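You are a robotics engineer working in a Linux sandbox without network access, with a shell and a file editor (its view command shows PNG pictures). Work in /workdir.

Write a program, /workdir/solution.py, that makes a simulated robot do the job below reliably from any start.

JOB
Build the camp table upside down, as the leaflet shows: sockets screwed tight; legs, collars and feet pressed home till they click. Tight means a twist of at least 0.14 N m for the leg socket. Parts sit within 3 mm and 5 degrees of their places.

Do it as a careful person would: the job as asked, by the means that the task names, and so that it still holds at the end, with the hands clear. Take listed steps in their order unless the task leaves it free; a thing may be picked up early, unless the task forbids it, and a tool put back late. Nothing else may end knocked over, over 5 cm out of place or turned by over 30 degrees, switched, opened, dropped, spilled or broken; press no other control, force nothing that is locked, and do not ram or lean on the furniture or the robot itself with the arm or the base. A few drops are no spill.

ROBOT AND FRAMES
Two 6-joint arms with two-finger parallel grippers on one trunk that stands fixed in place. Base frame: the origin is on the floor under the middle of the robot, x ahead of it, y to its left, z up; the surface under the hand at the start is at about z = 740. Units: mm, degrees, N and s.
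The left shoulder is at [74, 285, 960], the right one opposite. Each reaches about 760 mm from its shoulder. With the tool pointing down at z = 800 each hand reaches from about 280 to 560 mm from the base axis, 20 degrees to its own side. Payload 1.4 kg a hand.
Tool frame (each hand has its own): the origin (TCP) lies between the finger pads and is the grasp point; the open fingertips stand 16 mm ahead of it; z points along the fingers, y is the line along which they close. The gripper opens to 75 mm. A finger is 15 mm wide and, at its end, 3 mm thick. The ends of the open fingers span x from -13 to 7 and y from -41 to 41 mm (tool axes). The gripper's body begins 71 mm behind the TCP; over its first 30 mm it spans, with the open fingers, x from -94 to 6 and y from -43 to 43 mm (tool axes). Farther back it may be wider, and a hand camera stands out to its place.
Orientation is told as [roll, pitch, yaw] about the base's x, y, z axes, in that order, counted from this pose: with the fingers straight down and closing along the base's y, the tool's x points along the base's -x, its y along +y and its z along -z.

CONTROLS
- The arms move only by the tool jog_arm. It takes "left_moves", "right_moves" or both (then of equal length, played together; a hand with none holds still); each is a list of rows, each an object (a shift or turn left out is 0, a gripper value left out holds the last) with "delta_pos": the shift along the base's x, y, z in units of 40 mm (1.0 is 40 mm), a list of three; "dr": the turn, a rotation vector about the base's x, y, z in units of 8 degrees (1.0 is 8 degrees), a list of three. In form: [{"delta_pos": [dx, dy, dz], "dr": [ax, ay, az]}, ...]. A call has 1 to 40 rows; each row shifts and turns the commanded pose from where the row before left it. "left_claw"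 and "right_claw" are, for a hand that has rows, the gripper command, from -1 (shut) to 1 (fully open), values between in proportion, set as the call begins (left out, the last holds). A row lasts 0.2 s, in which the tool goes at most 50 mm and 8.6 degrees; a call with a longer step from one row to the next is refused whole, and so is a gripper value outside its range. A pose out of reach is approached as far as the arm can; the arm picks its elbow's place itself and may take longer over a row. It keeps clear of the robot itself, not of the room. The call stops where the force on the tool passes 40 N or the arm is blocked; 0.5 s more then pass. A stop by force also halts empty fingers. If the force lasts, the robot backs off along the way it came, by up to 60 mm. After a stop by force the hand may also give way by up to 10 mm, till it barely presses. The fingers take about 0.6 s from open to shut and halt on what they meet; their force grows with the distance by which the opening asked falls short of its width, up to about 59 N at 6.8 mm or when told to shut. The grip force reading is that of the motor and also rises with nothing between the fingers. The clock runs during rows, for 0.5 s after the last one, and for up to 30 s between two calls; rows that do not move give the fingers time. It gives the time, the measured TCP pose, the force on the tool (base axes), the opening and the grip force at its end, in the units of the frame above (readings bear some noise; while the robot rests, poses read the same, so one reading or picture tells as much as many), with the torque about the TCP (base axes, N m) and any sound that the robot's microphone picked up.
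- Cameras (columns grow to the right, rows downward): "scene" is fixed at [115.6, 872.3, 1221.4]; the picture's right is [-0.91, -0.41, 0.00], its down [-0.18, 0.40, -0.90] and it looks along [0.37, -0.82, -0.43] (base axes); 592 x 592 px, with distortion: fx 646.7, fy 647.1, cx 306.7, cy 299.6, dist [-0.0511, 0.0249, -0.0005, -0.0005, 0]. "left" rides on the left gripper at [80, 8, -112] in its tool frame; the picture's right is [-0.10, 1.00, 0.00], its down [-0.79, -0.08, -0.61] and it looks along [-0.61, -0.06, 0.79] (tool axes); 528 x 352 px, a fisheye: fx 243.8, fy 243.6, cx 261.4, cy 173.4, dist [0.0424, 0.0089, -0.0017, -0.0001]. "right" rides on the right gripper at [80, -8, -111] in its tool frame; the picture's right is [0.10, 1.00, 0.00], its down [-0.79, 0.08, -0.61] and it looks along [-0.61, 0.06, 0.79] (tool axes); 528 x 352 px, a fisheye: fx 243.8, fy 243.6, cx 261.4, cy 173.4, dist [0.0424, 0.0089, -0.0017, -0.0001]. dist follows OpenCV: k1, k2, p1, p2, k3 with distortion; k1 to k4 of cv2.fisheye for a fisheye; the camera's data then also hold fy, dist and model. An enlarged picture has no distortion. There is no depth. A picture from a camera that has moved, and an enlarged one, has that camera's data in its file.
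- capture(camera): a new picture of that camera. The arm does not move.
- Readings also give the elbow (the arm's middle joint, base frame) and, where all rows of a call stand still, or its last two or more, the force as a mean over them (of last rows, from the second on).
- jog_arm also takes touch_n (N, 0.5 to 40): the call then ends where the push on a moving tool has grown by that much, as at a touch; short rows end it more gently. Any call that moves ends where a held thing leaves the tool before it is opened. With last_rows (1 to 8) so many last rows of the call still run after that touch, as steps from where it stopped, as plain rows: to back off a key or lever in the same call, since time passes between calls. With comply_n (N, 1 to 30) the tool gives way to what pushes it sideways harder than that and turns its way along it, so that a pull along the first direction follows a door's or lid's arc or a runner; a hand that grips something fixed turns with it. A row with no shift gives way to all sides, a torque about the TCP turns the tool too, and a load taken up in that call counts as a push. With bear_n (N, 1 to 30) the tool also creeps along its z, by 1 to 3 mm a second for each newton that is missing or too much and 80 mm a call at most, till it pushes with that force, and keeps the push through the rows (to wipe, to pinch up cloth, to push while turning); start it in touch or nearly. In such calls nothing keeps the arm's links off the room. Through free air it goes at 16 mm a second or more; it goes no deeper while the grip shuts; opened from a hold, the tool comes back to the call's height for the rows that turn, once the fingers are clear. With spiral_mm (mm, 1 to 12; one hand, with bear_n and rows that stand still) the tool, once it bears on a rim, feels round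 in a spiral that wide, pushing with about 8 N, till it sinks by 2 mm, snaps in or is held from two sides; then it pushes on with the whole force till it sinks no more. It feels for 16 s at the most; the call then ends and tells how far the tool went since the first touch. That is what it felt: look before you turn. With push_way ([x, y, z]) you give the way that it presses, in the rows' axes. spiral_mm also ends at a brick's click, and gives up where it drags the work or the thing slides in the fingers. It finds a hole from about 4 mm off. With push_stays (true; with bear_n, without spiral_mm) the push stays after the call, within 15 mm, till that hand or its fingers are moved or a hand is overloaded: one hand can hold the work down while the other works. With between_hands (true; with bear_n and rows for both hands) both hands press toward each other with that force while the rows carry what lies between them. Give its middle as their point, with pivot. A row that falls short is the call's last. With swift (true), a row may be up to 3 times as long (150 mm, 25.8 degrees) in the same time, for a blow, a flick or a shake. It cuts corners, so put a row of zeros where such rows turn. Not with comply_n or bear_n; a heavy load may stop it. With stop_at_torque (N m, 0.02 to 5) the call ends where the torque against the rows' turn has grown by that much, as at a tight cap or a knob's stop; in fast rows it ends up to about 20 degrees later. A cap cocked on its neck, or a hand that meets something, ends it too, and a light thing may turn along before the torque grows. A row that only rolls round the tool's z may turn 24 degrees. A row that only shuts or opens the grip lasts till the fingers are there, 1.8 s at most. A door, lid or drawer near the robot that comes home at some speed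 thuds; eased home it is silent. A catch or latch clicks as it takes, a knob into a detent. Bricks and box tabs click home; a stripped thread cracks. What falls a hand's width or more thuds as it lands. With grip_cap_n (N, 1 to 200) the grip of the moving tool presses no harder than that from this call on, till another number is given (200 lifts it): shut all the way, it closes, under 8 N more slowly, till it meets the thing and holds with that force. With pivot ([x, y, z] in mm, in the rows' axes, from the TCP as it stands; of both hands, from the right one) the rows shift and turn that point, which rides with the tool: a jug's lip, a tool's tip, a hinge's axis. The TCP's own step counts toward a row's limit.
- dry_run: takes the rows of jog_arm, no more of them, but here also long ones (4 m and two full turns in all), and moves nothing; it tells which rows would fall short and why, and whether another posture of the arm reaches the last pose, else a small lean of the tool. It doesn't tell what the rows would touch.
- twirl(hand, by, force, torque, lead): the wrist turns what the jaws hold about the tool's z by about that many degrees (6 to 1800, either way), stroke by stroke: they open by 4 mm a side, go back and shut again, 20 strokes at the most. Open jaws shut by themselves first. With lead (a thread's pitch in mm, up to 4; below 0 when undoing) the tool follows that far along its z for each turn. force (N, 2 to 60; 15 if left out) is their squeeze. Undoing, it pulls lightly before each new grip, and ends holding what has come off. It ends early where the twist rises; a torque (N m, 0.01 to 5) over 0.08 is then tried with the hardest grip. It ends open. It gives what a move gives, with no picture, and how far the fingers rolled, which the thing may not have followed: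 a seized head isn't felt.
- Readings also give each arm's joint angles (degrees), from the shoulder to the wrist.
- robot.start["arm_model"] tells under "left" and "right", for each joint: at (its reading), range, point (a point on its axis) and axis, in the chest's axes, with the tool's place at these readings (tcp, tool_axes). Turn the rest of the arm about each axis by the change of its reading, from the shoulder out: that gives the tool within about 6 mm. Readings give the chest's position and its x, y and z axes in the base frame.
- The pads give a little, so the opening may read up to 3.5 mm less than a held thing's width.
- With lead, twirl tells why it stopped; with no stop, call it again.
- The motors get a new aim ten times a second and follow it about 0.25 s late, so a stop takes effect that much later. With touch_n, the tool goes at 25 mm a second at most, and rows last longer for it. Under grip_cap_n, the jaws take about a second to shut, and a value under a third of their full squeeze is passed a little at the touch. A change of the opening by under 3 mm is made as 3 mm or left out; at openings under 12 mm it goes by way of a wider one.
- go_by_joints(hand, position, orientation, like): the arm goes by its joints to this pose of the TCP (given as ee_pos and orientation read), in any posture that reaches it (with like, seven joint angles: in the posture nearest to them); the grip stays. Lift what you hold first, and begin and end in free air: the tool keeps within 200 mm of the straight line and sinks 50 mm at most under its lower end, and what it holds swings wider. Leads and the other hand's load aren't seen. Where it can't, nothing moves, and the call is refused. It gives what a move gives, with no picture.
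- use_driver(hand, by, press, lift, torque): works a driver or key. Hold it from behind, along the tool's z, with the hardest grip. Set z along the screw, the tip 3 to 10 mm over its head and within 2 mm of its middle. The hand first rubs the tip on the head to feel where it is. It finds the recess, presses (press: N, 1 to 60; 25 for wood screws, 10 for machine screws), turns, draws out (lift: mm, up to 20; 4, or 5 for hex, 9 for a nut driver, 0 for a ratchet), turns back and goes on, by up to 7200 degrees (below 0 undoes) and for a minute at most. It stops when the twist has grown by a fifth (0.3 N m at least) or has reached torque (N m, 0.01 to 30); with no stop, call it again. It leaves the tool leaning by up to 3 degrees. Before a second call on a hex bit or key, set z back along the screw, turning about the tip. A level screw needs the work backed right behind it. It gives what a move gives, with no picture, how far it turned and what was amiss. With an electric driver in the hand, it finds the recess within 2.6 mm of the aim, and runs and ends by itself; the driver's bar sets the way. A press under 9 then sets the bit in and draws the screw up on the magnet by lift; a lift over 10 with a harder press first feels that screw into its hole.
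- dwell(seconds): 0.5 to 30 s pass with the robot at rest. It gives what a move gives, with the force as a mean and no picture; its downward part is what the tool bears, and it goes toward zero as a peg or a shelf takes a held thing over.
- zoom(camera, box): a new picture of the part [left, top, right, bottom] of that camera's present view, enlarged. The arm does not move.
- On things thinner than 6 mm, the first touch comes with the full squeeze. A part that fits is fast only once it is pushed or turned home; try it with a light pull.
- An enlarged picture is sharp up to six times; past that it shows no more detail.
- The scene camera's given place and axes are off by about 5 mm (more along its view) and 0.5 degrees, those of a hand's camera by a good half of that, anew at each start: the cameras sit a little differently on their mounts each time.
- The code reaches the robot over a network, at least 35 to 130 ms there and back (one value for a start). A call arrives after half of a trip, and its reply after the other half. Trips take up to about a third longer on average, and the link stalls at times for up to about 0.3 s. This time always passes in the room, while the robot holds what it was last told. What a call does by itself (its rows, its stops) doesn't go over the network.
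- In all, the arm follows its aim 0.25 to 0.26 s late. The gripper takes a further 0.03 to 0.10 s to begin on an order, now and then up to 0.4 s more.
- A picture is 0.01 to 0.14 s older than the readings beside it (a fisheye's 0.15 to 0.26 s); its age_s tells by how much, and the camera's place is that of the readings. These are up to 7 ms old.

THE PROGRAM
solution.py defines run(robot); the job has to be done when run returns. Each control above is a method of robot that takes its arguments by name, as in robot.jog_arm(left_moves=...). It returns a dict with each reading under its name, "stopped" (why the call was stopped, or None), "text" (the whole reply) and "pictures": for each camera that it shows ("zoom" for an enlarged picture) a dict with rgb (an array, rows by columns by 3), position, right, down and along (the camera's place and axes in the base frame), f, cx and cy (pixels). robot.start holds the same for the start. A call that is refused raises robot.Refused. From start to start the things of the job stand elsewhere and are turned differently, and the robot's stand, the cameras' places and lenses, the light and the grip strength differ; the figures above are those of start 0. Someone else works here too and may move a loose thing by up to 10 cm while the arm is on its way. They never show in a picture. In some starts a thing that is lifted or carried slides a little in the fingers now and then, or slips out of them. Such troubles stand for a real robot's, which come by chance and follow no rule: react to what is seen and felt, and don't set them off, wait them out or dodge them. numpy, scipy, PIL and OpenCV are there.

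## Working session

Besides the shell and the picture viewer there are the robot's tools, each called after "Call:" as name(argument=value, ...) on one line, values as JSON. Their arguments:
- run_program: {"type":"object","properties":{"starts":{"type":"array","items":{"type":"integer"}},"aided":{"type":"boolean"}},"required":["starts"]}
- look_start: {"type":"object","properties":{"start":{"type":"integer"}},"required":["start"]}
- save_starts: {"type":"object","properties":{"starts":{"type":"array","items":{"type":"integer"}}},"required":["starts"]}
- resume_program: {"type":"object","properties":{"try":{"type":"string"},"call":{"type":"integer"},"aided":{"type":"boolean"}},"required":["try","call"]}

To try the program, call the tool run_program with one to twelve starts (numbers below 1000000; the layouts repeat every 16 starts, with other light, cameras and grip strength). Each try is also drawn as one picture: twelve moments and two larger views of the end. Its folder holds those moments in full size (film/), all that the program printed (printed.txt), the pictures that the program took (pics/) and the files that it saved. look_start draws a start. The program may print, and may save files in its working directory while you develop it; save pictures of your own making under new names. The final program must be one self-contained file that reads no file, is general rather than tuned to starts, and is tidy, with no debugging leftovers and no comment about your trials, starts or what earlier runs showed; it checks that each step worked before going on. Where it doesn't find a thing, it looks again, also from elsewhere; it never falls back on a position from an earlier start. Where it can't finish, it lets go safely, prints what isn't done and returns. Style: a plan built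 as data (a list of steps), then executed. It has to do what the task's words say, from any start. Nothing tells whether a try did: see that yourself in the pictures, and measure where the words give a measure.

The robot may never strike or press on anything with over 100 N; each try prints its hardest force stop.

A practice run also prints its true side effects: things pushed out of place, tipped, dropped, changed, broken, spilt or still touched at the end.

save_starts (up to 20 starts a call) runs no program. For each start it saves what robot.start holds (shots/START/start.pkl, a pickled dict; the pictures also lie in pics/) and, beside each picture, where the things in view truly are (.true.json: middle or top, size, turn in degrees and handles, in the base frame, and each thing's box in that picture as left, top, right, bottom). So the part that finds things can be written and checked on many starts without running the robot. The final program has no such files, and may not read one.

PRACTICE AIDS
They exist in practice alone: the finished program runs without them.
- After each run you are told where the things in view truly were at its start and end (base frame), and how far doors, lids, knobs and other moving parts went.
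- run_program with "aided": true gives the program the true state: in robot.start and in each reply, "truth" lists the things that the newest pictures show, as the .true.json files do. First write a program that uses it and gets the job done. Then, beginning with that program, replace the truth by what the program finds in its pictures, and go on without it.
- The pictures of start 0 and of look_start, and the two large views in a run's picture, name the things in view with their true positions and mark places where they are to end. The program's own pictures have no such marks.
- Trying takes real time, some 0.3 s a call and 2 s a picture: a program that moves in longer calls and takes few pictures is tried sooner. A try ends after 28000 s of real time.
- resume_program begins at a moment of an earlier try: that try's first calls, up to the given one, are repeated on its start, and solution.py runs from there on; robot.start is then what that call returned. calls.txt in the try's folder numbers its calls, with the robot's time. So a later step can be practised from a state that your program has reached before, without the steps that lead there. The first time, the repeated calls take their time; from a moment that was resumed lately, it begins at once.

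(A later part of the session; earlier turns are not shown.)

```bash
cd /workdir; cat dev/tail.py build.py dev/lib.py dev/base.py dev/sub.py dev/o; ls dev
```

```text
# ================= dev harness
import sys,os,pickle,time,traceback,inspect as _insp
from PIL import Image
np.set_printoptions(precision=1,suppress=True,linewidth=200)
_NAMES={'leg socket':'socket','lock collar':'collar','rubber foot':'foot','table leg':'leg','long brace':'long brace','short brace':'short brace'}
class _R:
    def __init__(s,r): s.r=r;s.start=r.start;s.n=0;s.clock=0;s.truth=r.start.get('truth');s.pics=0
    def __getattr__(s,k):
        f=getattr(s.r,k)
        if k=='Refused': return f
        def g(**a):
            s.n+=1;o=f(**a);k=='jog_arm' and _jog(s,a,o);s.clock=o.get('clock',s.clock);s.pics+=k in('zoom','capture')
            if o.get('truth'): s.truth=o['truth']
            return o
        return g
_G={}
def _jog(s,a,o):
    for h in HANDS:
        if h+'_moves' not in a: continue
        c=_G.setdefault('cmd',{}).get(h)
        if c is None: c=read_pose(o,h)
        else:
            for r in a[h+'_moves']: c=nudged(c,np.r_[np.multiply(r.get('dr',[0,0,0]),8),np.multiply(r.get('delta_pos',[0,0,0]),40)])
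        if o['stopped']: c=read_pose(o,h)
        _G['cmd'][h]=c;fr=[x.function for x in _insp.stack(0)[2:7] if x.function not in('g','play','_play2')]
        open('jog.txt','a').write(f"{s.n} {h} {fr[0]} {len(a[h+'_moves'])} "+' '.join(f'{x:.2f}' for x in np.r_[backward(h,c),backward(h,read_pose(o,h))])+'\n')
def _dump(tag,*a):
    def slim(v):
        if isinstance(v,list): return [slim(x) for x in v]
        if isinstance(v,View): return ('view',cv2.imencode('.png',v.rgb,[cv2.IMWRITE_PNG_COMPRESSION,1])[1],np.packbits(v.hidden),v.lens,v.frame,v.slack)
        return v
    _G['j']=_G.get('j',0)+1;os.makedirs('dump',exist_ok=True);pickle.dump([slim(x) for x in a],open(f"dump/{_G['r'].n:04d}_{_G['j']}_{tag.replace(' ','')}.pkl",'wb'))
def _log(*a): _G['f'].write(f"[{_G['r'].n} {_G['r'].clock:.0f}] "+'  '*_G.get('d',0)+' '.join(str(x) for x in a)+'\n')
def _fmt(x):
    if isinstance(x,Part): return f'<{x.kind} {x.base} {x.slot}>'
    if isinstance(x,Arm): return x.hand
    if isinstance(x,Stance): return f'S{x.frame[:3,3]}t{angle(x.frame[:3,2],UP):.0f}'
    if isinstance(x,Move): return f'M({x.hand} ga{angle(x.pick[:3,2],-UP):.0f}{"+-"[int(x.grasp.frame[0,2]<0)]} w{x.grasp.width} {x.grasp.frame[:3,3]} {_fmt(x.target)})'
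    if isinstance(x,np.ndarray): return str(x[:3,3]) if x.shape==(4,4) else str(x) if x.size<8 else '..'
    if isinstance(x,(list,tuple)): return '['+' '.join(map(_fmt,x[:6]))+']'
    if isinstance(x,float): return f'{x:.2f}'
    if isinstance(x,View): return 'view'
    if isinstance(x,Fit): return f'fit q{x.quality:.2f}'
    if isinstance(x,Step): return f'{x.kind}/{x.slot}'
    return str(x)[:90]
def _trace(cls,name):
    f=getattr(cls,name)
    def g(self,*a,**k):
        _log(name,*map(_fmt,a));_G['d']=_G.get('d',0)+1
        try:
            o=f(self,*a,**k)
            if o is not None and not isinstance(o,(Arm,tuple)): _log('=',_fmt(o))
            return o
        except Setback as e:
            if not getattr(e,'said',0): _log('SETBACK',e);e.said=1
            raise
        finally: _G['d']-=1
    setattr(cls,name,g)
def _pic(v,lines,tag):
    im=np.clip(v.rgb*(150/max(np.percentile(v.rgb,80),40)),0,255).astype(np.uint8)
    cs,_=cv2.findContours(v.hidden,cv2.RETR_LIST,cv2.CHAIN_APPROX_NONE);cv2.drawContours(im,cs,-1,(255,255,0),1)
    for l in lines:
        for u in v.project(l.points): cv2.circle(im,(int(round(u[0])),int(round(u[1]))),1,(255,0,0),-1)
    os.makedirs('dbg',exist_ok=True);Image.fromarray(im).save(f"dbg/{_G['r'].n:04d}_{tag.replace(' ','')}.jpg",quality=88)
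_fit=fit_shape
def fit_shape(views,pieces,frame,cov,pivot=(0,0,0),*a,**k):
    f=_fit(views,pieces,frame,cov,pivot,*a,**k);kind=next((n for n,s in SHAPES.items() if s.pieces is pieces),'x');who=sys._getframe(1).f_code.co_name
    if any(fr.function=='identify' for fr in _insp.stack(0)[1:6]): return f
    if any(fr.function=='refit' for fr in _insp.stack(0)[1:4]): return f
    _dump(who+'_'+kind,views,kind,frame,cov,pivot)
    _log('fit',kind,carry(f.frame,pivot),f'tilt {angle(f.frame[:3,2],UP):.1f} q{f.quality:.2f} n{len(f.matched)} moved',twist_between(frame@shift(*pivot),f.frame@shift(*pivot)))
    if who in('gauge',): _log('  sd',np.sqrt(np.diag(f.covariance))*10,'eyes',*[(v.frame[:3,3]-f.frame[:3,3]).round() for v in views])
    _G['i']=_G.get('i',0)+1
    for k,v in enumerate(views): _pic(v,[silhouette(v,pieces,f.frame)],f"{who}_{kind}_{_G['i']}_{k}")
    return f
_ident=identify
def identify(world,view,point,kinds):
    kind,f=_ident(world,view,point,kinds);_log('identify',point,kinds,'->',kind,carry(f.frame,SHAPES[kind].middle),f'tilt {angle(f.frame[:3,2],UP):.0f} q{f.quality:.2f}')
    _pic(view,[silhouette(view,SHAPES[kind].pieces,f.frame)],'id_'+kind);return kind,f
_refit=refit
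def refit(world,view,part):
    F=world.frame(part);f=_refit(world,view,part);k=part.kind;m=shift(*SHAPES[k].middle)
    _log('refit',k,carry(f.frame,SHAPES[k].middle),f'tilt {angle(f.frame[:3,2],UP):.1f} q{f.quality:.2f} v{shown(view,k,f.frame):.1f} moved',twist_between(F@m,f.frame@m))
    _dump('refit_'+k,view,k,F,copy.deepcopy(vars(world.belief)),part.slot);_pic(view,[silhouette(view,SHAPES[k].pieces,f.frame)],'refit_'+k);return f
_route=route
def route(world,part,goals):
    t=time.process_time();m=_route(world,part,goals);_log('route',part.kind,world.middle(part),_fmt(m),f'{time.process_time()-t:.0f}s');return m
_obs=Belief.observe
def _observe(self,view,hand,joints,fixed=()):
    rel=lambda:inverse(self.top)@self.tool(hand,joints);a=rel();b4=copy.deepcopy(vars(self));s4=self.state;o=_obs(self,view,hand,joints,fixed)
    if self.state is s4: o=f'IGNORED {o}' and (_log('obs ignored'),_dump('obs',view,b4,hand,joints),_pic(view,[straight_edges(view,self.top,rim_runs(TOP_HALF,14,TOP_THICK,'green'),5)],'obs'),o)[-1]
    _log('obs',hand[0],'zoom' if fixed else '',o,'tool/top moved',twist_between(a,rel()),'top',self.value('top'),'board',self.value('board'))
    if fixed or not o: _pic(view,[silhouette(view,p,self.top@pl) for p,pl in fixed]+[straight_edges(view,self.top,rim_runs(TOP_HALF,14,TOP_THICK,'green'),5)],'obs')
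    return o
Belief.observe=_observe
_play=Arm.play
def _play2(self,aims,rest=1,**o):
    try: _play(self,aims,rest,**o)
    finally:
        r=self.reply;h=self.hand;who=sys._getframe(1).f_code.co_name
        extra=[l for l in r['text'].split('\n') if not l.startswith(('left_','right_','chest','clock')) and l.strip() and 'joints allow' not in l and 'stops so far' not in l]
        F=np.array(r[h+'_force'])
        if who not in('settle','slide','follow') or extra or norm(F)>6:
            _log('.',who,self.tool[:3,3],'lag',twist_between(self.reading,self.aim),'F',F,'Mz',r[h+'_moment'][2],'w',r[h+'_grip_width'],*[e[:330] for e in extra])
Arm.play=_play2
for _n,_f in list(vars(Builder).items()):
    if callable(_f) and _n[0]!='_' and not _insp.isgeneratorfunction(_f) and _n not in('other','watch','look','close_up','missing','part_at','goals','drive','park','travel','hold_of','back_off','nearer_arm','attempt','left_on','carry_out','build'): _trace(Builder,_n)
for _n in('lower','seek','press'): _trace(Arm,_n)
def _save(b,name):
    st={k:v for k,v in vars(b).items() if k not in('link','arms','world','belief')};st['reply_']=b.link.reply
    st['n_']=_G['r'].n;st['k_']=_G.get('k',0)
    pickle.dump((vars(b.belief),[vars(p) for p in b.world.parts],st,{h:{k:v for k,v in vars(a).items() if k not in('link','belief','grasp')} for h,a in b.arms.items()},_G['start']),open(f'{name}.pkl','wb'));_log('CHECKPOINT',name,'pics',_G['r'].pics,'cpu',round(time.process_time()))
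_perform=Builder.perform
def _perform2(self,step):
    _G['k']=k=PLAN.index(step)
    _G['c']=c=_G.get('c',-1)+1;_save(self,f'cp{c:02d}')
    return _perform(self,step)
Builder.perform=_perform2
_run=run
def run(robot):
    _G['f']=sys.stdout=open('out.txt','w',buffering=1);r=_G['r']=_R(robot);_G['start']={k:v for k,v in robot.start.items() if k!='truth'}
    try:
        if not RESUME: _run(r)
        else:
            bel,parts,st,arms,start=pickle.load(open(RESUME,'rb'));r.start=_G['start']=start;b=Builder(r);vars(b.belief).update(bel);b.world.parts=[p for p in b.world.parts if p.kind in('cup','stud') and not any(q['kind']=='cup' for q in parts)]+[Part(**p) for p in parts];vars(b).update(st)
            for h in HANDS: vars(b.arms[h]).update({k:v for k,v in arms[h].items() if k in('aim','lead')})
            b.link.reply={**st.get('reply_',{}),**robot.start}
            r.n=st.get('n_',0)
            b.build([s for s in PLAN[:UNTIL] if not getattr(b.world.fitted(s.kind,s.slot),'done',0)])
            if not UNTIL: b.finish(PLAN)
            _save(b,'cp99')
    except Exception: _log('CRASH',''.join(traceback.format_exc().splitlines(True)[-9:]))
    _log('END pics',r.pics,'cpu',round(time.process_time()))
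def _attempt(self,action,*a):
    try: action(*a)
    except Setback as e: _log('FAILED',getattr(action,'__name__',''),*map(_fmt,a),e);return False
    except Exception:
        _log('CRASH',''.join(traceback.format_exc().splitlines(True)[-9:]));return False
    return True
Builder.attempt=_attempt
_build=Builder.build
def _build2(self,plan):
    for _,steps in itertools.groupby(plan,lambda s:s.kind):
        _build(self,[s for s in steps if all((p:=self.world.fitted(*k)) and (p.done or p.kind=='stud') for k in supports_of(s.kind,s.slot))])
Builder.build=_build2;ATTEMPTS=3
"""build.py | build.py dev [run/cp.pkl [until]] [x=dev/file.py]"""
import glob,sys
s=''.join(open(f).read().rstrip('\n')+'\n\n\n' for f in sorted(glob.glob('/workdir/src/[a-z]_*.py'))).rstrip('\n')+'\n'
x=[a[2:] for a in sys.argv if a.startswith('x=')];A=[a for a in sys.argv if not a.startswith('x=')]
if len(A)>1:
    res=A[2] if len(A)>2 else None;until=int(A[3]) if len(A)>3 else None
    s+=open('/workdir/dev/tail.py').read()+f"RESUME={res and '/workdir/runs/'+res!r};UNTIL={until}\n"
    for f in x: s+=open(f).read()
    if res: print([l for l in open('/workdir/runs/'+res.split('/')[0]+'/out.txt') if 'CHECKPOINT '+res.split('/')[1][:-4]+' ' in l])
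compile(s,'s','exec');open('/workdir/solution.py','w').write(s)
import glob,os
_src=os.environ.get('SRC','/workdir/src')
for _f in sorted(glob.glob(_src+'/[a-z]_*.py')): exec(compile(open(_f).read(),_f,'exec'),globals())
np.set_printoptions(precision=2,suppress=True,linewidth=170)

import pickle
def undump(p):
    def fat(v):
        if isinstance(v,list): return [fat(x) for x in v]
        if isinstance(v,tuple) and len(v) and isinstance(v[0],str) and v[0]=='view':
            rgb=cv2.imdecode(v[1],1);w=View(dict(v[3],rgb=rgb),v[4]);w.hidden=np.unpackbits(v[2])[:w.hidden.size].reshape(w.hidden.shape).copy();w.slack=v[5];return w
        return v
    return fat(pickle.load(open(p,'rb')))
def draw(v,lines,path=None):
    from PIL import Image
    im=np.clip(v.rgb*(150/max(np.percentile(v.rgb,80),40)),0,255).astype(np.uint8)
    cs,_=cv2.findContours(v.hidden,cv2.RETR_LIST,cv2.CHAIN_APPROX_NONE);cv2.drawContours(im,cs,-1,(255,255,0),1)
    for l in lines:
        for u in v.project(l.points): cv2.circle(im,(int(round(u[0])),int(round(u[1]))),1,(255,0,0),-1)
    if path: Image.fromarray(im).save(path)
    return im
class _Fake:
    def __init__(s,start): s.start=start
def load(cp):
    bel,parts,st,arms,start=pickle.load(open('/workdir/runs/'+cp,'rb'));b=Builder(_Fake(start));vars(b.belief).update(bel);b.world.parts=[Part(**p) for p in parts];vars(b).update(st)
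    b.link.reply=st.get('reply_',start)
    return b
def setq(b,h,q):
    T=forward(h,np.array(q,float));a=b.link;a.reply=dict(a.reply)
    a.reply[h+'_ee_pos']=T[:3,3];a.reply[h+'_orientation']=Rotation.from_matrix(T[:3,:3]@np.diag([-1.,1,-1])).as_euler('xyz',degrees=True)
exec(open('/workdir/dev/lib.py').read())
import sys,json,glob,time
KIT={0:(435,50),1:(435,100),2:(535,0),3:(485,0),4:(535,100),5:(435,200),6:(485,50),7:(535,-50),8:(485,50),9:(385,100),10:(485,50),11:(435,0),12:(535,-50),13:(385,0),14:(385,50),15:(435,50)}
NAMES={'leg socket':'socket','lock collar':'collar','rubber foot':'foot','table leg':'leg','long brace':'long brace','short brace':'short brace'}
def truth_frame(t):
    k=NAMES[t['name']]
    return k,pose(at=t['centre'])@spin(UP,t['yaw']-90*(k not in('long brace','short brace')))@spin(EY,t['tilt'])@shift(*-SHAPES[k].middle)
def fake(s):
    d=pickle.load(open(f'/workdir/shots/{s}/start.pkl','rb'));b=Builder(_Fake(d));b.belief.begin(np.array([0,*KIT[s%16],751.]));W=b.world;seen={}
    for h in HANDS: setq(b,h,PARKED[h])
    for f in glob.glob(f'/workdir/shots/{s}/pics/*.true.json'):
        for t in json.load(open(f))['things']:
            if NAMES[t['name']] in('socket','collar','foot'): seen[tuple(t['centre'])]=truth_frame(t)
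    for k,F in seen.values(): p=Part(k,'board',None);W.put(p,F);W.parts.append(p)
    return b
def desc(b,m):
    g=m.grasp.frame;F=m.target.frame;_,tool=Stance(b.world,m.target.part,F,supports=m.target.supports,force=m.target.force,choices=[m.grasp]).best(m.hand)
    f=f" Fmax {MOST_LAG/lag(m.hand,backward(m.hand,tool),1):.0f}" if m.target.force else ''
    return f"{m.hand[0]} pt{angle(m.pick[:3,2],-UP):.0f} ga{angle(g[:3,2],-UP):.0f} w{m.grasp.width:.0f} > {F[:3,3].round(0).astype(int).tolist()} t{angle(F[:3,2],UP):.0f}{f};"
def restore(s,state):
    d=pickle.load(open(f'/workdir/shots/{s%16}/start.pkl','rb'));b=Builder(_Fake(d));bel,parts,reply=state
    vars(b.belief).update(bel);b.world.parts=[Part(**p) for p in parts];b.link.reply={**d,**reply};return b
def truths(s):
    out=[]
    for f in glob.glob(f'/workdir/shots/{s%16}/pics/*.true.json'):
        for t in json.load(open(f))['things']:
            if NAMES[t['name']] in('socket','collar','foot'): out.append((NAMES[t['name']],tuple(np.array(t['centre'])-[*KIT[s%16],751]),t['tilt']))
    return sorted(set(out))
def sub(f,a,b,n=1):
    p='/workdir/src/'+f if not f.startswith('/') else f
    s=open(p).read();assert s.count(a)>=1,(f,a);assert n==0 or s.count(a)==1,('multi',f,a);open(p,'w').write(s.replace(a,b))
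def subfn(f,start,end,new):
    """replace from the text 'start' up to (not including) the text 'end'"""
    p='/workdir/src/'+f;s=open(p).read();i=s.index(start);j=s.index(end,i+1) if end else len(s);open(p,'w').write(s[:i]+new+s[j:])
#!/bin/bash
# usage: o run [from] [to] [all]
f=/workdir/runs/$1/out.txt
awk -v a=${2:-0} -v b=${3:-999999} '{n=substr($1,2)+0; if($1 ~ /^\[/) cur=n; if(cur>=a && cur<=b) print}' $f | { if [ -z "$4" ]; then grep -v -e ' obs ' -e ' \. ' -e 'relocate' -e 'measure_hold' -e 'hover ' -e '  = ' -e ' release' -e 'survey \[' -e 'inspect '; else cat; fi; } | sed -e 's/  */ /g' | cut -c1-${W:-190}
TT.pkl
__pycache__
base.py
cam.py
dbg.py
fake.py
fingers.py
fiterr.py
jog.py
kin.py
lib.py
lint.py
loc0.py
loc005.pkl
mv.py
o
prof.py
s1.py
s2.py
s3.py
s4.py
s5.py
s6.py
s7.py
s8.py
stiff.py
sub.py
t1.py
t10.py
t11.py
t12.py
t13.py
t14.py
t15.py
t2.py
t20.py
t3.py
t4.py
t5.py
t6.py
t7.py
t8.py
t9.py
tail.py
x1.py
x2.py
x3.py
x4.py
xp.py
z006.pkl
```

```bash
cd /workdir; for s in 32 33 34 35 37 39 41 42 43; do echo == $s; grep -n -A22 'grasp <foot' runs/028_start$s/out.txt | grep -e 'grasp <foot' -e '\. grip' | sed -e 's/  */ /g' | cut -c1-170 | awk 'NR<=18'; done | head -150
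```

```text
== 32
1104:[1111 1904] grasp <foot board None> M(left ga40+ w23 [-6.1 0. 25.6] S[546.6 165.6 921.1]t0)
1105-[1112 1907] . grip [ 278. 97.8 1025.2] lag [-0.1 -0.1 0.1 0.2 -0.2 0.8] F [ 0.6 -0.5 0.5] Mz -0.01 w 36.0
1110-[1119 1921] . grip [ 465.7 -152. 779.7] lag [-0. 0.1 0. -1.4 -0.6 -1.4] F [-1. 0.3 -1.1] Mz 0.01 w 17.1
1145:[1144 1953] grasp <foot board None> M(right ga30+ w23 [-4.7 0. 26.5] S[480.9 -85.8 921.1]t0)
1146-[1145 1956] . grip [ 458. 9.6 1066.9] lag [ 0. -0.2 -0.3 1.2 -1.3 0.9] F [-1.4 -0.4 -0.8] Mz 0.01 w 36.5
1151-[1152 1969] . grip [ 517.9 -282. 778.3] lag [-0.4 0.3 0.4 -2.3 -0.3 -0.2] F [-3.3 -0.4 0.9] Mz 0.02 w 16.8
1242:[1237 2065] grasp <foot board None> M(left ga20+ w23 [-3.2 0. 27.2] S[381.9 208.7 921.1]t0)
1243-[1238 2067] . grip [ 307.4 306.2 1228.8] lag [ 0. 0.1 -0.1 0. -0.2 -0.3] F [ 0.4 -0.2 0. ] Mz 0.0 w 36.5
1248-[1246 2085] . grip [ 360.9 -136.9 776.5] lag [-0.3 0.2 -0. -0.3 -1.2 1.6] F [-3.5 6. -1. ] Mz -0.01 w 17.4
1286:[1277 2124] grasp <foot board None> M(right ga20+ w23 [-3.2 0. 27.2] S[315.9 -42.4 921. ]t0)
1287-[1278 2125] . grip [ 295.8 59.1 1048.5] lag [ 0.1 -0. -0.1 -0.1 -0.2 0.6] F [-0.3 -1.1 0.2] Mz 0.01 w 36.8
1292-[1287 2143] . grip [ 491. -329.5 778.9] lag [-0.1 0.1 0.2 -0.3 -0.4 0. ] F [-0.4 0.3 1.1] Mz 0.01 w 17.1
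1327:[1313 2176] grasp <foot board None> M(right ga30+ w23 [-4.7 0. 26.5] S[480.9 -85.8 921. ]t0)
1328-[1314 2177] . grip [304.2 -55.9 975.5] lag [ 0.2 -0.3 -0.2 1.2 2. 2.9] F [ 0.1 -0.2 -0.2] Mz -0.02 w 37.4
1334-[1321 2191] . grip [ 578.2 -414.3 767.6] lag [-0.2 0.1 0.1 -2.1 -1.2 -0.7] F [ 3.7 -1.5 -0.3] Mz 0.0 w 17.1
== 33
1587:[1263 2780] grasp <foot board None> M(left ga40+ w23 [-6.1 0. 25.6] S[534.1 213.7 921.3]t0)
1588-[1264 2784] . grip [360.4 253.6 956.1] lag [ 0. -0.2 0.1 1.1 0.1 4.2] F [0.8 0.5 0.1] Mz 0.0 w 36.3
1593-[1272 2800] . grip [ 464.6 -111.3 778.3] lag [-0.2 0.4 0.2 -0.6 0.6 -0.5] F [-1.6 2. 0.9] Mz -0.02 w 16.7
1629:[1297 2833] grasp <foot board None> M(right ga30+ w23 [-4.7 0. 26.5] S[473. -38.9 921.3]t0)
1630-[1298 2835] . grip [ 444.3 57.3 1067.8] lag [ 0. 0. 0. 0.1 -0.1 0.7] F [-0.5 -0.5 0.3] Mz -0.03 w 35.7
1635-[1305 2848] . grip [ 507.8 -227.3 778. ] lag [-0. 0.5 0.1 -2.1 0. 0. ] F [-2.7 0.4 0.7] Mz 0.0 w 16.3
1724:[1384 2936] grasp <foot board None> M(left ga40+ w23 [-6.1 0. 25.6] S[368.8 252.7 921.3]t0)
1725-[1385 2939] . grip [ 313.7 304.7 1242.9] lag [-0. 0.1 0. 0.1 -0.2 -0.4] F [ 0.8 -0.2 -0.8] Mz 0.0 w 37.2
1730-[1393 2956] . grip [ 486.3 -126.2 775.9] lag [-0.4 -0.2 0.1 0.3 -0.9 1.3] F [ 0.6 -0.8 2. ] Mz -0.01 w 16.9
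1819:[1475 3057] grasp <foot board None> M(right ga30+ w23 [-4.7 0. 26.5] S[472.7 -39.7 921.3]t0)
1820-[1476 3060] . grip [ 313.5 -299.8 1231.5] lag [ 0. 0. 0. 0.8 -0.4 -0.4] F [ 0.3 -0.1 -0.9] Mz -0.02 w 37.4
1825-[1484 3077] . grip [382.2 -85.4 776.1] lag [0. 0.1 0.1 0.1 0.4 0.5] F [ 0. -0.5 1.9] Mz 0.05 w 16.9
1915:[1564 3165] grasp <foot board None> M(left ga30+ w23 [-4.7 0. 26.5] S[368.6 252.8 921.2]t0)
1916-[1565 3167] . grip [ 313.1 302.3 1244.2] lag [ 0. 0.1 -0.1 0. 0. -0.3] F [ 0. 0.9 -0.7] Mz -0.02 w 36.5
1921-[1574 3184] . grip [ 420.2 -113.9 779.2] lag [ 0.2 -0.2 0.2 0.1 1. -1.4] F [0.1 0.3 0.6] Mz 0.02 w 17.3
2010:[1652 3276] grasp <foot board None> M(left ga40+ w23 [-6.1 0. 25.6] S[473.1 -38.6 921.2]t0)
2011-[1653 3278] . grip [368.7 -63.6 810. ] lag [ 0.1 0.1 -0. 0.7 -0.6 0.5] F [ 0.2 -0.6 0.4] Mz 0.02 w 36.9
2016-[1659 3286] . grip [378.6 -81.1 776.7] lag [ 0.1 0.1 -0.3 -0.6 1.4 -0.1] F [0.6 0.9 1.2] Mz -0.03 w 16.9
== 34
1083:[971 1718] grasp <foot board None> M(right ga20+ w23 [-3.2 0. 27.2] S[ 417.5 -214. 752.1]t0)
1084-[972 1721] . grip [423.3 133.3 914.7] lag [ 0.6 -0.8 -0.9 3.1 -0.8 8.3] F [1.1 1. 0.2] Mz 0.02 w 35.6
1089-[980 1736] . grip [ 549.1 -187.7 776.9] lag [ 0.4 -0.3 0.2 1.5 1.2 2.7] F [ 3.9 1.3 -0.3] Mz 0.03 w 17.3
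1101-[990 1747] . grip [ 409.1 -213.1 774.2] lag [ 0. -0.1 -0.3 4. -0.2 0.8] F [ 0. -0.7 -0.2] Mz 0.01 w 37.3
1103:[991 1748] grasp <foot board None> M(left ga50+ w23 [-7.3 0. 25.3] S[625.7 112.5 922.2]t0)
1104-[992 1750] . grip [ 306.2 307.4 1230.1] lag [ 0. 0.1 0. -0.1 -0.1 -0.4] F [ 0.1 -0.5 -0.9] Mz 0.0 w 35.6
1109-[1003 1773] . grip [ 412.7 -205.6 774.3] lag [-0.2 0.2 0.2 -0.8 -1.2 2.8] F [-3.5 4.2 1.8] Mz 0.04 w 17.3
1146:[1034 1811] grasp <foot board None> M(right ga50+ w23 [-7.3 0. 25.3] S[460.1 152.8 922.2]t0)
1147-[1035 1813] . grip [ 499.1 -16.2 1071.4] lag [ 0.1 -0.1 -0.1 0.4 -0.7 0.8] F [-0.1 0.1 -0.1] Mz -0.02 w 37.3
1152-[1044 1828] . grip [ 524.1 -310.6 778.7] lag [-0.1 0.3 -0.1 -1.3 0.8 -1.2] F [-0.3 -0.2 -0.9] Mz -0.01 w 17.0
1241:[1129 1918] grasp <foot board None> M(right ga20+ w23 [-3.2 0. 27.2] S[ 398. -102. 921.7]t0)
1242-[1130 1920] . grip [395.6 197.2 794.9] lag [ 0.6 -0.1 -0.1 -0.1 2. 6.3] F [0.2 1.7 0.6] Mz -0.04 w 37.0
1247-[1137 1934] . grip [ 552.7 -381.9 778.6] lag [-0.1 0. -0.1 -0.1 -0.1 1.2] F [0.2 0.1 0.3] Mz -0.02 w 17.0
1336:[1212 2011] grasp <foot board None> M(left ga30+ w23 [-3. 0. 29.2] S[454.6 151.3 921.6]t0)
1337-[1213 2014] . grip [ 303.7 309.3 1231.4] lag [-0.1 0. -0.3 0.1 -1.3 0.1] F [ 0.3 -0.2 0.8] Mz 0.05 w 36.7
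1342-[1222 2030] . grip [412. 228.1 779.8] lag [-0.1 0. -0.1 0. -0.9 1.1] F [-2.1 -0.1 1.3] Mz 0.0 w 17.0
1431:[1300 2112] grasp <foot top None> M(right ga20+ w23 [-0.7 0. 24.9] S[ 397.3 -101.1 921.5]t0)
1432-[1301 2114] . grip [ 315.1 -294.4 1231.7] lag [-0. 0.1 0. 0.1 0.2 -0.2] F [-0.5 0.2 -0.3] Mz 0.05 w 36.7
== 35
1211:[1113 1967] grasp <foot board None> M(right ga50+ w23 [-7.3 0. 25.3] S[362.3 256.1 751.7]t0)
1212-[1114 1975] . grip [ 485.5 -134.2 943.8] lag [ 0.7 -1.4 0.2 3.1 1.4 7.9] F [ 0.1 0.5 -1.3] Mz -0.01 w 35.9
1217-[1121 1988] . grip [ 517. -198.6 777.3] lag [ 0.1 0. -0. -0.8 -1. 0.4] F [-0.1 -0.9 2.1] Mz 0.02 w 17.0
1227-[1132 2008] . grip [358.6 254. 779.1] lag [-0.4 0.4 -0.2 0. -2. -2.2] F [ 0.1 0.2 -0.1] Mz 0.01 w 36.6
1229:[1133 2010] grasp <foot board None> M(left ga40+ w23 [-6.1 0. 25.6] S[581.6 134.3 921.7]t0)
1230-[1134 2012] . grip [ 303.5 311.6 1232.9] lag [-0. 0.1 0. 0.2 -0.2 -0.1] F [0.6 0.1 0.3] Mz -0.04 w 36.3
1235-[1143 2031] . grip [361.6 263. 778.1] lag [ 0.2 0.5 -0.1 -2.2 0.2 -0.4] F [-0.4 0.1 0. ] Mz 0.0 w 17.0
1273:[1172 2067] grasp <foot board None> M(right ga30+ w23 [-4.7 0. 26.5] S[ 518.7 -118.6 921.5]t0)
1274-[1173 2070] . grip [ 493.2 -22.6 1068.6] lag [ 0.1 -0.1 -0.2 0.5 -0.3 1.3] F [-1.9 -0.3 -1.1] Mz -0.04 w 36.6
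1279-[1181 2084] . grip [ 500.8 -323.8 778.6] lag [ 0. 0.5 0.2 -2. -1.4 0. ] F [ 1.3 -1. 0.1] Mz 0.0 w 17.4
1368:[1260 2175] grasp <foot board None> M(right ga40+ w23 [-6.1 0. 25.6] S[414.8 174.3 921.5]t0)
1369-[1261 2176] . grip [ 526. -209.1 806.5] lag [-0.1 -0.2 0.1 0.4 0.2 3.4] F [ 0.2 0.6 -1. ] Mz -0.01 w 37.0
1374-[1267 2184] . grip [ 545. -201.7 781.8] lag [-0.4 0.5 -0.5 -4.1 -2.3 -3.4] F [2.2 0.3 0. ] Mz -0.01 w 17.4
1480:[1357 2291] grasp <foot board None> M(right ga20+ w23 [-3.2 0. 27.2] S[352.6 -76.7 921.4]t0)
1481-[1358 2293] . grip [ 370.2 -180.2 809.9] lag [ 0.2 -0.1 0.3 1.1 -0.2 0.2] F [ 0.9 0.2 -1.1] Mz 0.02 w 37.0
1486-[1365 2302] . grip [ 392. -169.4 779.8] lag [-0. 0.2 -0.2 -1.9 -1.4 -1.4] F [-2.3 -1.2 0.6] Mz 0.01 w 16.6
1523:[1391 2334] grasp <foot board None> M(right ga40+ w23 [-3.9 0. 27.6] S[ 517.6 -118.1 921.3]t0)
1524-[1392 2337] . grip [341.3 -86.9 980.7] lag [ 0.1 -0.2 -0.1 2. 1.4 2.2] F [ 0.1 0.4 -0.5] Mz -0.05 w 37.0
== 37
1400:[1220 2215] grasp <foot board None> M(left ga30+ w23 [-3. 0. 29.2] S[532.5 339.8 921.7]t0)
1401-[1221 2218] . grip [273.8 139.7 914.2] lag [-0.8 -1.3 0.5 1.9 -1. 7.1] F [ 0.2 1. -0.3] Mz -0.03 w 35.6
1406-[1230 2235] . grip [486.4 -7.1 781.9] lag [ 0. -0. 0.2 0. -0.5 0.1] F [ 1.1 -1. -0.3] Mz -0.03 w 17.3
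1495:[1310 2324] grasp <foot board None> M(left ga30+ w23 [-4.7 0. 26.5] S[473.2 84. 921.6]t0)
1496-[1311 2327] . grip [529.1 422.7 811.5] lag [-0. 0. 0.1 0.5 0.8 4.4] F [1.3 0. 0. ] Mz -0.02 w 37.1
1501-[1317 2340] . grip [ 409.4 -135.7 778.7] lag [ 0.1 -0.5 -0. 0.5 1.1 0.2] F [ 2.9 -3.7 0.8] Mz 0.04 w 17.3
1536:[1342 2368] grasp <foot board None> M(left ga40+ w23 [-6.1 0. 25.6] S[305.4 122.6 921.6]t0)
1537-[1343 2372] . grip [448.7 94.6 972.5] lag [-0.5 -1. 0.2 1.8 -1.3 4.3] F [-0.4 0. -1.7] Mz -0.01 w 37.4
1555-[1363 2395] . grip [ 383.4 -197.5 780. ] lag [ 0.3 0.2 0.1 -1. 0.1 -1.7] F [ 1.5 -5.4 0.7] Mz 0.04 w 17.6
1644:[1438 2479] grasp <foot top None> M(left ga30+ w23 [-4.7 0. 26.5] S[530.1 337.4 921.6]t0)
1645-[1439 2481] . grip [415.9 341. 812.9] lag [-0.1 0.5 0.2 -0.9 1.1 -0.1] F [ 1.2 0.7 -0.7] Mz -0.01 w 36.7
1650-[1445 2488] . grip [438.7 345.4 784.2] lag [-0.1 0.3 0.2 -1.7 0.3 -0.3] F [1. 0.1 0.4] Mz 0.01 w 17.3
1686:[1475 2523] grasp <foot board None> M(left ga50+ w23 [-7.3 0. 25.3] S[305.7 121.7 921.5]t0)
1687-[1476 2526] . grip [504.7 334.1 974.9] lag [-0.1 -0.8 0.1 3.3 1. 6.6] F [0.3 0.5 0.6] Mz -0.01 w 37.1
1692-[1485 2544] . grip [ 496.4 -162.4 777. ] lag [-0.1 -0. -0.4 -0.5 -1.1 0.6] F [-1.4 1.2 -0.5] Mz 0.0 w 17.6
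1782:[1566 2631] grasp <foot top None> M(left ga20+ w23 [-3.2 0. 27.2] S[307.5 122.1 921.5]t0)
1783-[1567 2633] . grip [400. 286.8 805.9] lag [ 0.1 0.4 0.1 -1.9 0.9 0.1] F [0.8 0.6 1.1] Mz 0.01 w 37.4
1788-[1574 2642] . grip [429.5 293.3 785.3] lag [0.1 0.1 0.1 0.3 0.5 0.8] F [-2.5 -0.2 0.9] Mz 0.0 w 17.3
== 39
974:[999 1654] grasp <foot board None> M(right ga40+ w23 [-6.1 0. 25.6] S[ 566.9 -213. 921. ]t0)
975-[1000 1657] . grip [ 396.1 -160.5 965.5] lag [ 0.2 -0.4 0.1 1.1 0.5 1.2] F [ 1. -0.1 0.1] Mz 0.02 w 36.4
1006:[1015 1682] grasp <foot board None> M(right ga40+ w23 [-6.1 0. 25.6] S[488.6 91.5 921. ]t0)
1007-[1016 1686] . grip [ 522.9 -269.8 909.7] lag [-0.1 -0. -0. 0.2 -0.2 0.4] F [ 1.5 -0.8 -0.5] Mz 0.02 w 36.4
1012-[1024 1696] . grip [ 500.2 -336.1 778.6] lag [-0.3 0.1 0.1 -0.9 0.1 -1.8] F [0.5 0.7 0.6] Mz -0.04 w 17.2
1101:[1112 1795] grasp <foot board None> M(right ga30+ w23 [-4.7 0. 26.5] S[ 404.5 -155.1 920.9]t0)
1102-[1113 1797] . grip [403. 136.9 799.2] lag [ 0.4 -0.2 -0. 1.5 1.6 3.1] F [0.3 0.9 0.2] Mz -0.01 w 36.8
1107-[1120 1812] . grip [ 608.3 -330.5 779.4] lag [-0.3 0.2 -0.4 -2.6 0.4 -0.7] F [1.3 0. 0.9] Mz 0.02 w 16.8
1198:[1198 1900] grasp <foot board None> M(right ga30+ w23 [-3. 0. 29.2] S[ 564.3 -208.9 920.8]t0)
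1199-[1199 1902] . grip [ 418.6 -296. 807.8] lag [-0.1 -0.6 -0. 0.8 0.3 2.3] F [ 0.9 0.4 -0.9] Mz 0.01 w 36.8
1204-[1205 1910] . grip [ 556.1 -391.6 781.6] lag [-0.2 0.5 0.2 -2.4 0.8 -0.9] F [-0.7 1.1 0.2] Mz -0.01 w 16.8
1293:[1282 1997] grasp <foot board None> M(left ga30+ w23 [-3. 0. 29.2] S[487.8 91.6 920.8]t0)
1294-[1283 1999] . grip [ 320.6 289.5 1246.8] lag [ 0. 0. 0. 0.2 0. -0.1] F [-0.6 0.1 1.2] Mz -0.02 w 36.4
1299-[1293 2016] . grip [422.5 163.5 781.2] lag [ 0. 0.1 -0.1 -0.7 0.7 -0.3] F [ 0.2 0. -0.6] Mz 0.01 w 16.8
1390:[1375 2108] grasp <foot board None> M(right ga10+ w23 [-1.6 0. 27.6] S[ 404.4 -154.3 920.7]t0)
1391-[1376 2111] . grip [ 310.7 -308.6 1225.3] lag [-0.1 -0. 0.1 0. 0.4 0.3] F [-0.7 0.4 0.6] Mz 0.03 w 37.2
1396-[1383 2125] . grip [ 436.8 -297.9 778.1] lag [0.5 0.2 0.4 0.6 0.9 1.4] F [-0.5 0.7 1.9] Mz 0.0 w 16.8
1486:[1460 2212] grasp <foot board None> M(right ga30+ w23 [-3. 0. 29.2] S[ 564. -209.3 920.6]t0)
== 41
1249:[1139 2177] grasp <foot board None> M(left ga40+ w23 [-6.1 0. 25.6] S[476.3 214.1 922.6]t0)
1250-[1140 2182] . grip [ 127.9 73.6 1000.6] lag [-0.1 0. -0. 0.4 -0.2 0.7] F [-0.5 0.4 0. ] Mz -0.02 w 36.0
1255-[1150 2200] . grip [369.3 -87.6 780.1] lag [ 0. 0.2 0. -1.4 -0.5 -2.1] F [ 0.1 -1.5 0.1] Mz 0.04 w 17.0
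1290:[1176 2235] grasp <foot board None> M(right ga20+ w23 [-3.2 0. 27.2] S[412.8 -36.2 922.6]t0)
1291-[1177 2238] . grip [ 382.9 61.9 1068.3] lag [ 0.1 -0.1 -0.1 0.2 -0.2 0.5] F [-0.7 -0.3 0.1] Mz -0.02 w 36.2
1296-[1185 2252] . grip [ 445.9 -239.7 778.6] lag [ 0.2 -0.3 -0.1 1.1 0.4 1.6] F [0.5 1.1 0.5] Mz 0.0 w 16.8
1385:[1260 2337] grasp <foot board None> M(left ga40+ w23 [-6.1 0. 25.6] S[308.7 255. 922.7]t0)
1386-[1261 2340] . grip [ 304.1 298.8 1226.8] lag [ 0. 0. 0. 0. -0.2 -0.2] F [-0.5 0.2 -1.3] Mz 0.0 w 37.5
1395:[1262 2344] grasp <foot board None> M(right ga10+ w23 [-1.6 0. 27.6] S[247.2 2.4 922.7]t0)
1396-[1263 2350] . grip [ 307.7 -300.5 1232. ] lag [ 0. 0. 0.1 0.4 0.4 -0.1] F [-0.5 1.4 -1.5] Mz -0.01 w 36.5
1401-[1273 2364] . grip [ 387. -180.6 778.6] lag [-0.3 -0.4 -0.4 2.3 -0.9 1.4] F [-2.9 -1.1 0.5] Mz 0.01 w 17.0
1490:[1349 2453] grasp <foot board None> M(right ga20+ w23 [-3.2 0. 27.2] S[412.1 -38.2 922.7]t0)
1491-[1350 2455] . grip [ 382.3 -187.5 813.6] lag [-0.1 0.3 -0.1 -1.3 0.7 0.3] F [ 0.4 -0.8 -0.2] Mz 0.0 w 36.8
1496-[1356 2463] . grip [ 389.8 -186.1 780.1] lag [-0.2 0.3 -0. -1.9 -0.7 -0.8] F [ 0.1 -0.7 1.9] Mz 0.0 w 16.5
1529:[1380 2493] grasp <foot board None> M(left ga50+ w23 [-4.6 0. 23.1] S[309.3 255.2 922.7]t0)
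1530-[1381 2495] . grip [ 285.6 83.4 1048.1] lag [-0.1 -0.1 -0. 0.2 0. 0.5] F [ 0.3 0. -0.5] Mz -0.03 w 37.5
1561:[1397 2522] grasp <foot board None> M(right ga20+ w23 [-3.2 0. 27.2] S[247.3 3.3 922.7]t0)
1562-[1398 2526] . grip [ 454.6 -281.9 847.3] lag [ 0.1 0.2 -0. -0.7 0. 0.2] F [ 0.8 0.2 -0.3] Mz 0.03 w 37.0
== 42
1226:[1215 1978] grasp <foot board None> M(right ga30+ w23 [-4.7 0. 26.5] S[ 409.2 -167.2 751.1]t0)
1227-[1216 1981] . grip [313.1 -47.2 953.5] lag [ 0.4 -0.5 0. 2.6 0.7 2.4] F [ 0.6 0.8 -0.3] Mz 0.04 w 35.9
1232-[1224 1994] . grip [ 543.4 -140.6 779.4] lag [-0.2 0.1 0. -2.4 -0.4 -0.6] F [1. 0.2 2.2] Mz -0.01 w 16.6
1242-[1234 2005] . grip [ 406.3 -171.7 779.7] lag [ 0.3 0.1 0.2 -1.7 1.3 -1.6] F [0.1 0.1 0.5] Mz 0.01 w 36.6
1244:[1235 2007] grasp <foot board None> M(left ga40+ w23 [-6.1 0. 25.6] S[565.3 174.5 921.1]t0)
1245-[1236 2009] . grip [ 311.8 299.2 1229.4] lag [-0. -0. -0.1 -0.2 -0.6 0.2] F [0. 0.4 0.2] Mz 0.0 w 35.9
1250-[1248 2029] . grip [ 402.3 -164.8 776.8] lag [-0. -0. 0.1 -0.1 0. 0. ] F [-0.7 -0.2 1.2] Mz 0.03 w 16.6
1285:[1276 2063] grasp <foot board None> M(right ga30+ w23 [-4.7 0. 26.5] S[498.2 -77.5 920.9]t0)
1286-[1277 2066] . grip [ 477.3 19.5 1065.9] lag [ 0.2 -0.1 -0.1 0.2 -0.2 1.6] F [-0.4 -1.2 -0.1] Mz 0.01 w 36.6
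1291-[1287 2082] . grip [ 418.3 -230.6 779.6] lag [-0.1 0.3 -0.1 -1.2 -0.8 -2.3] F [-0.6 -1.3 -0.4] Mz 0.02 w 16.6
1325:[1309 2107] grasp <foot board None> M(right ga50+ w23 [-7.3 0. 25.3] S[400.4 217.1 920.8]t0)
1326-[1310 2109] . grip [472.4 -85. 975.2] lag [ 0.5 -0.9 -0.2 2.2 0.7 3.5] F [ 0.1 0.2 -0.6] Mz 0.04 w 37.4
1331-[1320 2124] . grip [ 508.5 -274.3 776.2] lag [-0.1 -0.1 0. 0.2 0.2 -0.7] F [ 0.4 -1.4 1. ] Mz 0.02 w 17.4
1394:[1369 2186] grasp <foot board None> M(right ga20+ w23 [-3.2 0. 27.2] S[333.6 -34.4 920.5]t0)
1395-[1370 2188] . grip [371.4 184.1 961. ] lag [ 0.9 -0.7 0.1 1.9 2.4 9.4] F [ 0.2 0.6 -0.7] Mz 0.03 w 36.6
1400-[1377 2200] . grip [ 555.1 -292.7 776.9] lag [ 0. 0.4 0.2 -2.2 0.7 1.3] F [-2.2 0.8 1.4] Mz 0.06 w 17.0
== 43
1223:[1194 1952] grasp <foot board None> M(left ga50+ w23 [-7.3 0. 25.3] S[537.8 130. 921.5]t0)
1224-[1195 1956] . grip [ 362. -15.1 1096.5] lag [-0.1 -0.1 -0. -0.1 0.3 1.3] F [ 0.4 0.8 -0.8] Mz 0.03 w 36.5
```

```bash
cd /workdir; W=150 dev/o 028_start32 1119 1175 all | grep -v ' obs ' | head -70
```

```text
[1119 1921] . grip [ 465.7 -152. 779.7] lag [-0. 0.1 0. -1.4 -0.6 -1.4] F [-1. 0.3 -1.1] Mz 0.01 w 17.1
[1120 1923] place left <foot left None> S[546.6 165.6 921.1]t0
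[1122 1927] measure_hold left <foot left None>
[1123 1927] fit foot [542.5 165.9 975.6] tilt 0.6 q0.49 n47 moved [ 0.1 0.6 -0. 0.1 -0. -0.6]
[1124 1929] gauge left <foot left None> [<leg top 1>]
[1128 1933] fit leg [548.2 164.8 936. ] tilt 0.0 q0.81 n122 moved [ 0. -0. 0. 1.6 -0.9 0.9]
[1128 1933] fit leg [546.9 166.7 936.4] tilt 0.0 q0.44 n137 moved [ 0. -0. 0. 0.3 1. 1.3]
[1128 1933] fit foot [545.2 168.3 947.4] tilt 1.2 q0.79 n92 moved [ 0.9 -0.8 0. -0.2 1. -0.8]
[1128 1933] sd [ 9.2 6. 15. 2.1 2.1 6.5] eyes [-148. -282. 119.] [-128. 39. 60.]
[1130 1936] seek [540.7 166.9 963.2]
[1131 1938] . seek [541.2 165.7 961.8] lag [-0.1 0.3 0. -0.4 1.2 -2.1] F [ 0.8 -0.3 0.6] Mz -0.03 w 21.5
[1132 1939] . seek [541. 167.9 961.1] lag [ 0.1 0.8 -0.1 -2. 0.1 -3.9] F [ 1.8 -0.3 1.1] Mz 0.04 w 21.5
[1133 1940] . seek [540.9 168.6 959.5] lag [ 0.1 1.1 0.1 -3.3 -0.3 -4.8] F [ 0.4 -0.3 -0.4] Mz 0.04 w 21.5
[1134 1941] . seek [540.9 167.6 957.2] lag [-0.2 0.4 0.1 -0.4 -0. 1.3] F [-0.6 -0.4 -1.1] Mz -0.02 w 21.5
[1134 1941] = True
[1134 1941] lower [540.7 166.9 949.2] -1
[1136 1943] = -0.58
[1136 1943] = [540.7 166.9 949.2]
[1136 1943] press [540.7 166.9 949.2]
[1137 1944] . press [540.6 166.9 947.9] lag [ 0.8 3.8 0.1 -10.6 3.1 -16.4] F [0.4 0.1 4.1] Mz -0.01 w 21.5
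[1138 1946] . press [540.4 167.6 946.7] lag [ 1.9 7.2 0.1 -21.9 5.8 -32.2] F [0.1 0.1 4.8] Mz 0.0 w 21.5
[1139 1946] . press [540. 167.7 945.9] lag [ 3. 10.5 0.1 -33.6 9.3 -47.9] F [ 1.7 -0.4 8.6] Mz 0.05 w 21.5
[1140 1948] . press [538.5 166.8 944. ] lag [ 3.9 13.8 0.1 -44.9 14. -61. ] F [-3.2 1.6 11. ] Mz -0.08 w 21.5
[1141 1949] . press [538.1 167.6 942.4] lag [ 5. 17.2 0.1 -58. 17.2 -74.6] F [ 1.4 -0.4 13.8] Mz -0.01 w 21.5 heard: snap
[1141 1949] = True
[1141 1949] release left <foot left 1> [546.6 165.7 921.1]
[1142 1950] . ease [540.9 166.9 947.4] lag [-0.3 1.2 -0.1 -2.8 0.7 -5.2] F [-0.2 0. 0.2] Mz -0.05 w 21.5
[1143 1952] . grip [540.7 167. 947.3] lag [-0.3 1.2 -0.1 -2.6 0.6 -5.1] F [-0.1 0.7 0.7] Mz -0.02 w 36.5
[1144 1953] CHECKPOINT cp19 pics 288 cpu 264
[1144 1953] perform foot/0
[1144 1953] press foot/0
[1144 1953] deliver foot/0
[1144 1953] route foot [ 520.2 -281.6 762.6] [M(right ga30+ w23 [-4.7 0. 26.5] S[480.9 -85.8 921.1]t0)] 1s
[1144 1953] grasp <foot board None> M(right ga30+ w23 [-4.7 0. 26.5] S[480.9 -85.8 921.1]t0)
[1145 1956] . grip [ 458. 9.6 1066.9] lag [ 0. -0.2 -0.3 1.2 -1.3 0.9] F [-1.4 -0.4 -0.8] Mz 0.01 w 36.5
[1148 1962] remeasure right <foot board None>
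[1149 1962] refit foot [ 520.6 -281. 762.8] tilt 1.0 q0.97 v1.0 moved [ 0.1 -0.7 -0.6 0.5 0.7 0.2]
[1149 1962] = True
[1152 1969] . grip [ 517.9 -282. 778.3] lag [-0.4 0.3 0.4 -2.3 -0.3 -0.2] F [-3.3 -0.4 0.9] Mz 0.02 w 16.8
[1153 1971] place right <foot right None> S[480.9 -85.8 921.1]t0
[1155 1974] measure_hold right <foot right None>
[1156 1974] fit foot [477. -89.5 972.8] tilt 1.5 q0.44 n51 moved [-0.6 1.2 0. -0.1 0. -1.1]
[1157 1976] gauge right <foot right None> [<leg top 0>]
[1161 1979] fit leg [480.8 -86.5 936.3] tilt 0.0 q0.66 n131 moved [-0. 0. -0. -0. -0.7 1.2]
[1161 1979] fit leg [480.1 -84.8 935.3] tilt 0.0 q0.58 n141 moved [-0. -0. -0. -0.7 1.1 0.2]
[1161 1979] fit foot [477.2 -84.7 949.4] tilt 0.4 q0.54 n100 moved [ 0.7 -0.1 0. -2.9 -0.5 1.2]
[1161 1979] sd [ 7.9 6.9 14.9 2.4 2.1 7.1] eyes [-191. 206. 171.] [-110. -65. 80.]
[1165 1985] seek [479.7 -87. 961.7]
[1166 1986] . seek [482.3 -86.9 962.2] lag [-0.6 0.3 0. -2.6 -0.1 -3.9] F [ 0.1 -0.1 -0.1] Mz 0.02 w 16.8
[1167 1987] . seek [481.2 -86.2 961.8] lag [-0.9 0.8 0.1 -4.2 -1.4 -5.2] F [ 0.1 -0.1 0.5] Mz 0.03 w 16.8
[1168 1988] . seek [481.1 -85.6 961.7] lag [-0.8 1.6 0.2 -6.1 -2.9 -6.9] F [1.1 0.8 2.5] Mz 0.0 w 16.8
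[1169 1989] . seek [481.4 -87.4 961.9] lag [-1.2 2.2 0.1 -8.3 -2.5 -8.7] F [1.1 0.4 2.1] Mz -0.02 w 16.8
[1170 1990] . seek [480.3 -85.4 961.9] lag [ -1.4 2.6 0. -9.5 -4.8 -10.4] F [3.1 1.7 3. ] Mz 0.05 w 16.8
[1171 1991] . seek [481.5 -87.2 961.7] lag [ -1.4 2.6 0.2 -10.5 -4. -10.2] F [ 0.3 -0.4 1. ] Mz 0.01 w 16.8
[1172 1992] . seek [479.9 -86.4 961.9] lag [ -1.4 2.8 0.2 -10.7 -4.1 -10.3] F [1.2 1.2 1.3] Mz 0.02 w 16.8
[1173 1994] . seek [480.4 -88.1 962.3] lag [ -1.6 2.7 -0.1 -11. -4. -10.6] F [4. 2.9 2.1] Mz -0.04 w 16.8
[1174 1994] . seek [479.5 -86.7 961.8] lag [ -1.6 2.8 0.2 -9.9 -3.3 -10.1] F [ 0.3 -0.9 1.4] Mz -0.01 w 16.8
[1175 1996] . seek [478.2 -88.3 961.4] lag [ -1.5 2.4 0. -10.1 -2.9 -9.7] F [0.9 0.7 0. ] Mz 0.0 w 16.8
```

```bash
cd /workdir; ls runs/028_start32 | head -50; sed -n '1117,1133p' runs/028_start32/calls.txt | cut -c1-250; echo; sed -n '1150,1168p' runs/028_start32/calls.txt | cut -c1-250; grep -c . runs/028_start32/calls.txt
```

```text
calls.txt
cp00.pkl
cp01.pkl
cp02.pkl
cp03.pkl
cp04.pkl
cp05.pkl
cp06.pkl
cp07.pkl
cp08.pkl
cp09.pkl
cp10.pkl
cp11.pkl
cp12.pkl
cp13.pkl
cp14.pkl
cp15.pkl
cp16.pkl
cp17.pkl
cp18.pkl
cp19.pkl
cp20.pkl
cp21.pkl
cp22.pkl
dbg
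dump
film
film.png
jog.txt
out.txt
pics
printed.txt
solution.py
1117 1917.2 s jog_arm
1118 1918.7 s jog_arm
1119 1921.0 s jog_arm
1120 1922.7 s jog_arm
1121 1927.4 s jog_arm
1122 1927.6 s capture
1123 1927.8 s zoom
1124 1929.0 s jog_arm
1125 1932.7 s jog_arm
1126 1932.8 s capture
1127 1933.2 s zoom
1128 1933.4 s zoom
1129 1935.4 s jog_arm
1130 1936.5 s jog_arm
1131 1937.6 s jog_arm
1132 1938.6 s jog_arm
1133 1939.7 s jog_arm

1150 1964.7 s jog_arm
1151 1966.1 s jog_arm
1152 1969.0 s jog_arm
1153 1970.7 s jog_arm
1154 1974.1 s jog_arm
1155 1974.3 s capture
1156 1974.6 s zoom
1157 1975.8 s jog_arm
1158 1979.3 s jog_arm
1159 1979.5 s capture
1160 1979.8 s zoom
1161 1980.0 s zoom
1162 1981.6 s jog_arm
1163 1982.7 s jog_arm
1164 1983.8 s jog_arm
1165 1984.8 s jog_arm
1166 1985.9 s jog_arm
1167 1986.9 s jog_arm
1168 1988.0 s jog_arm
1354
```

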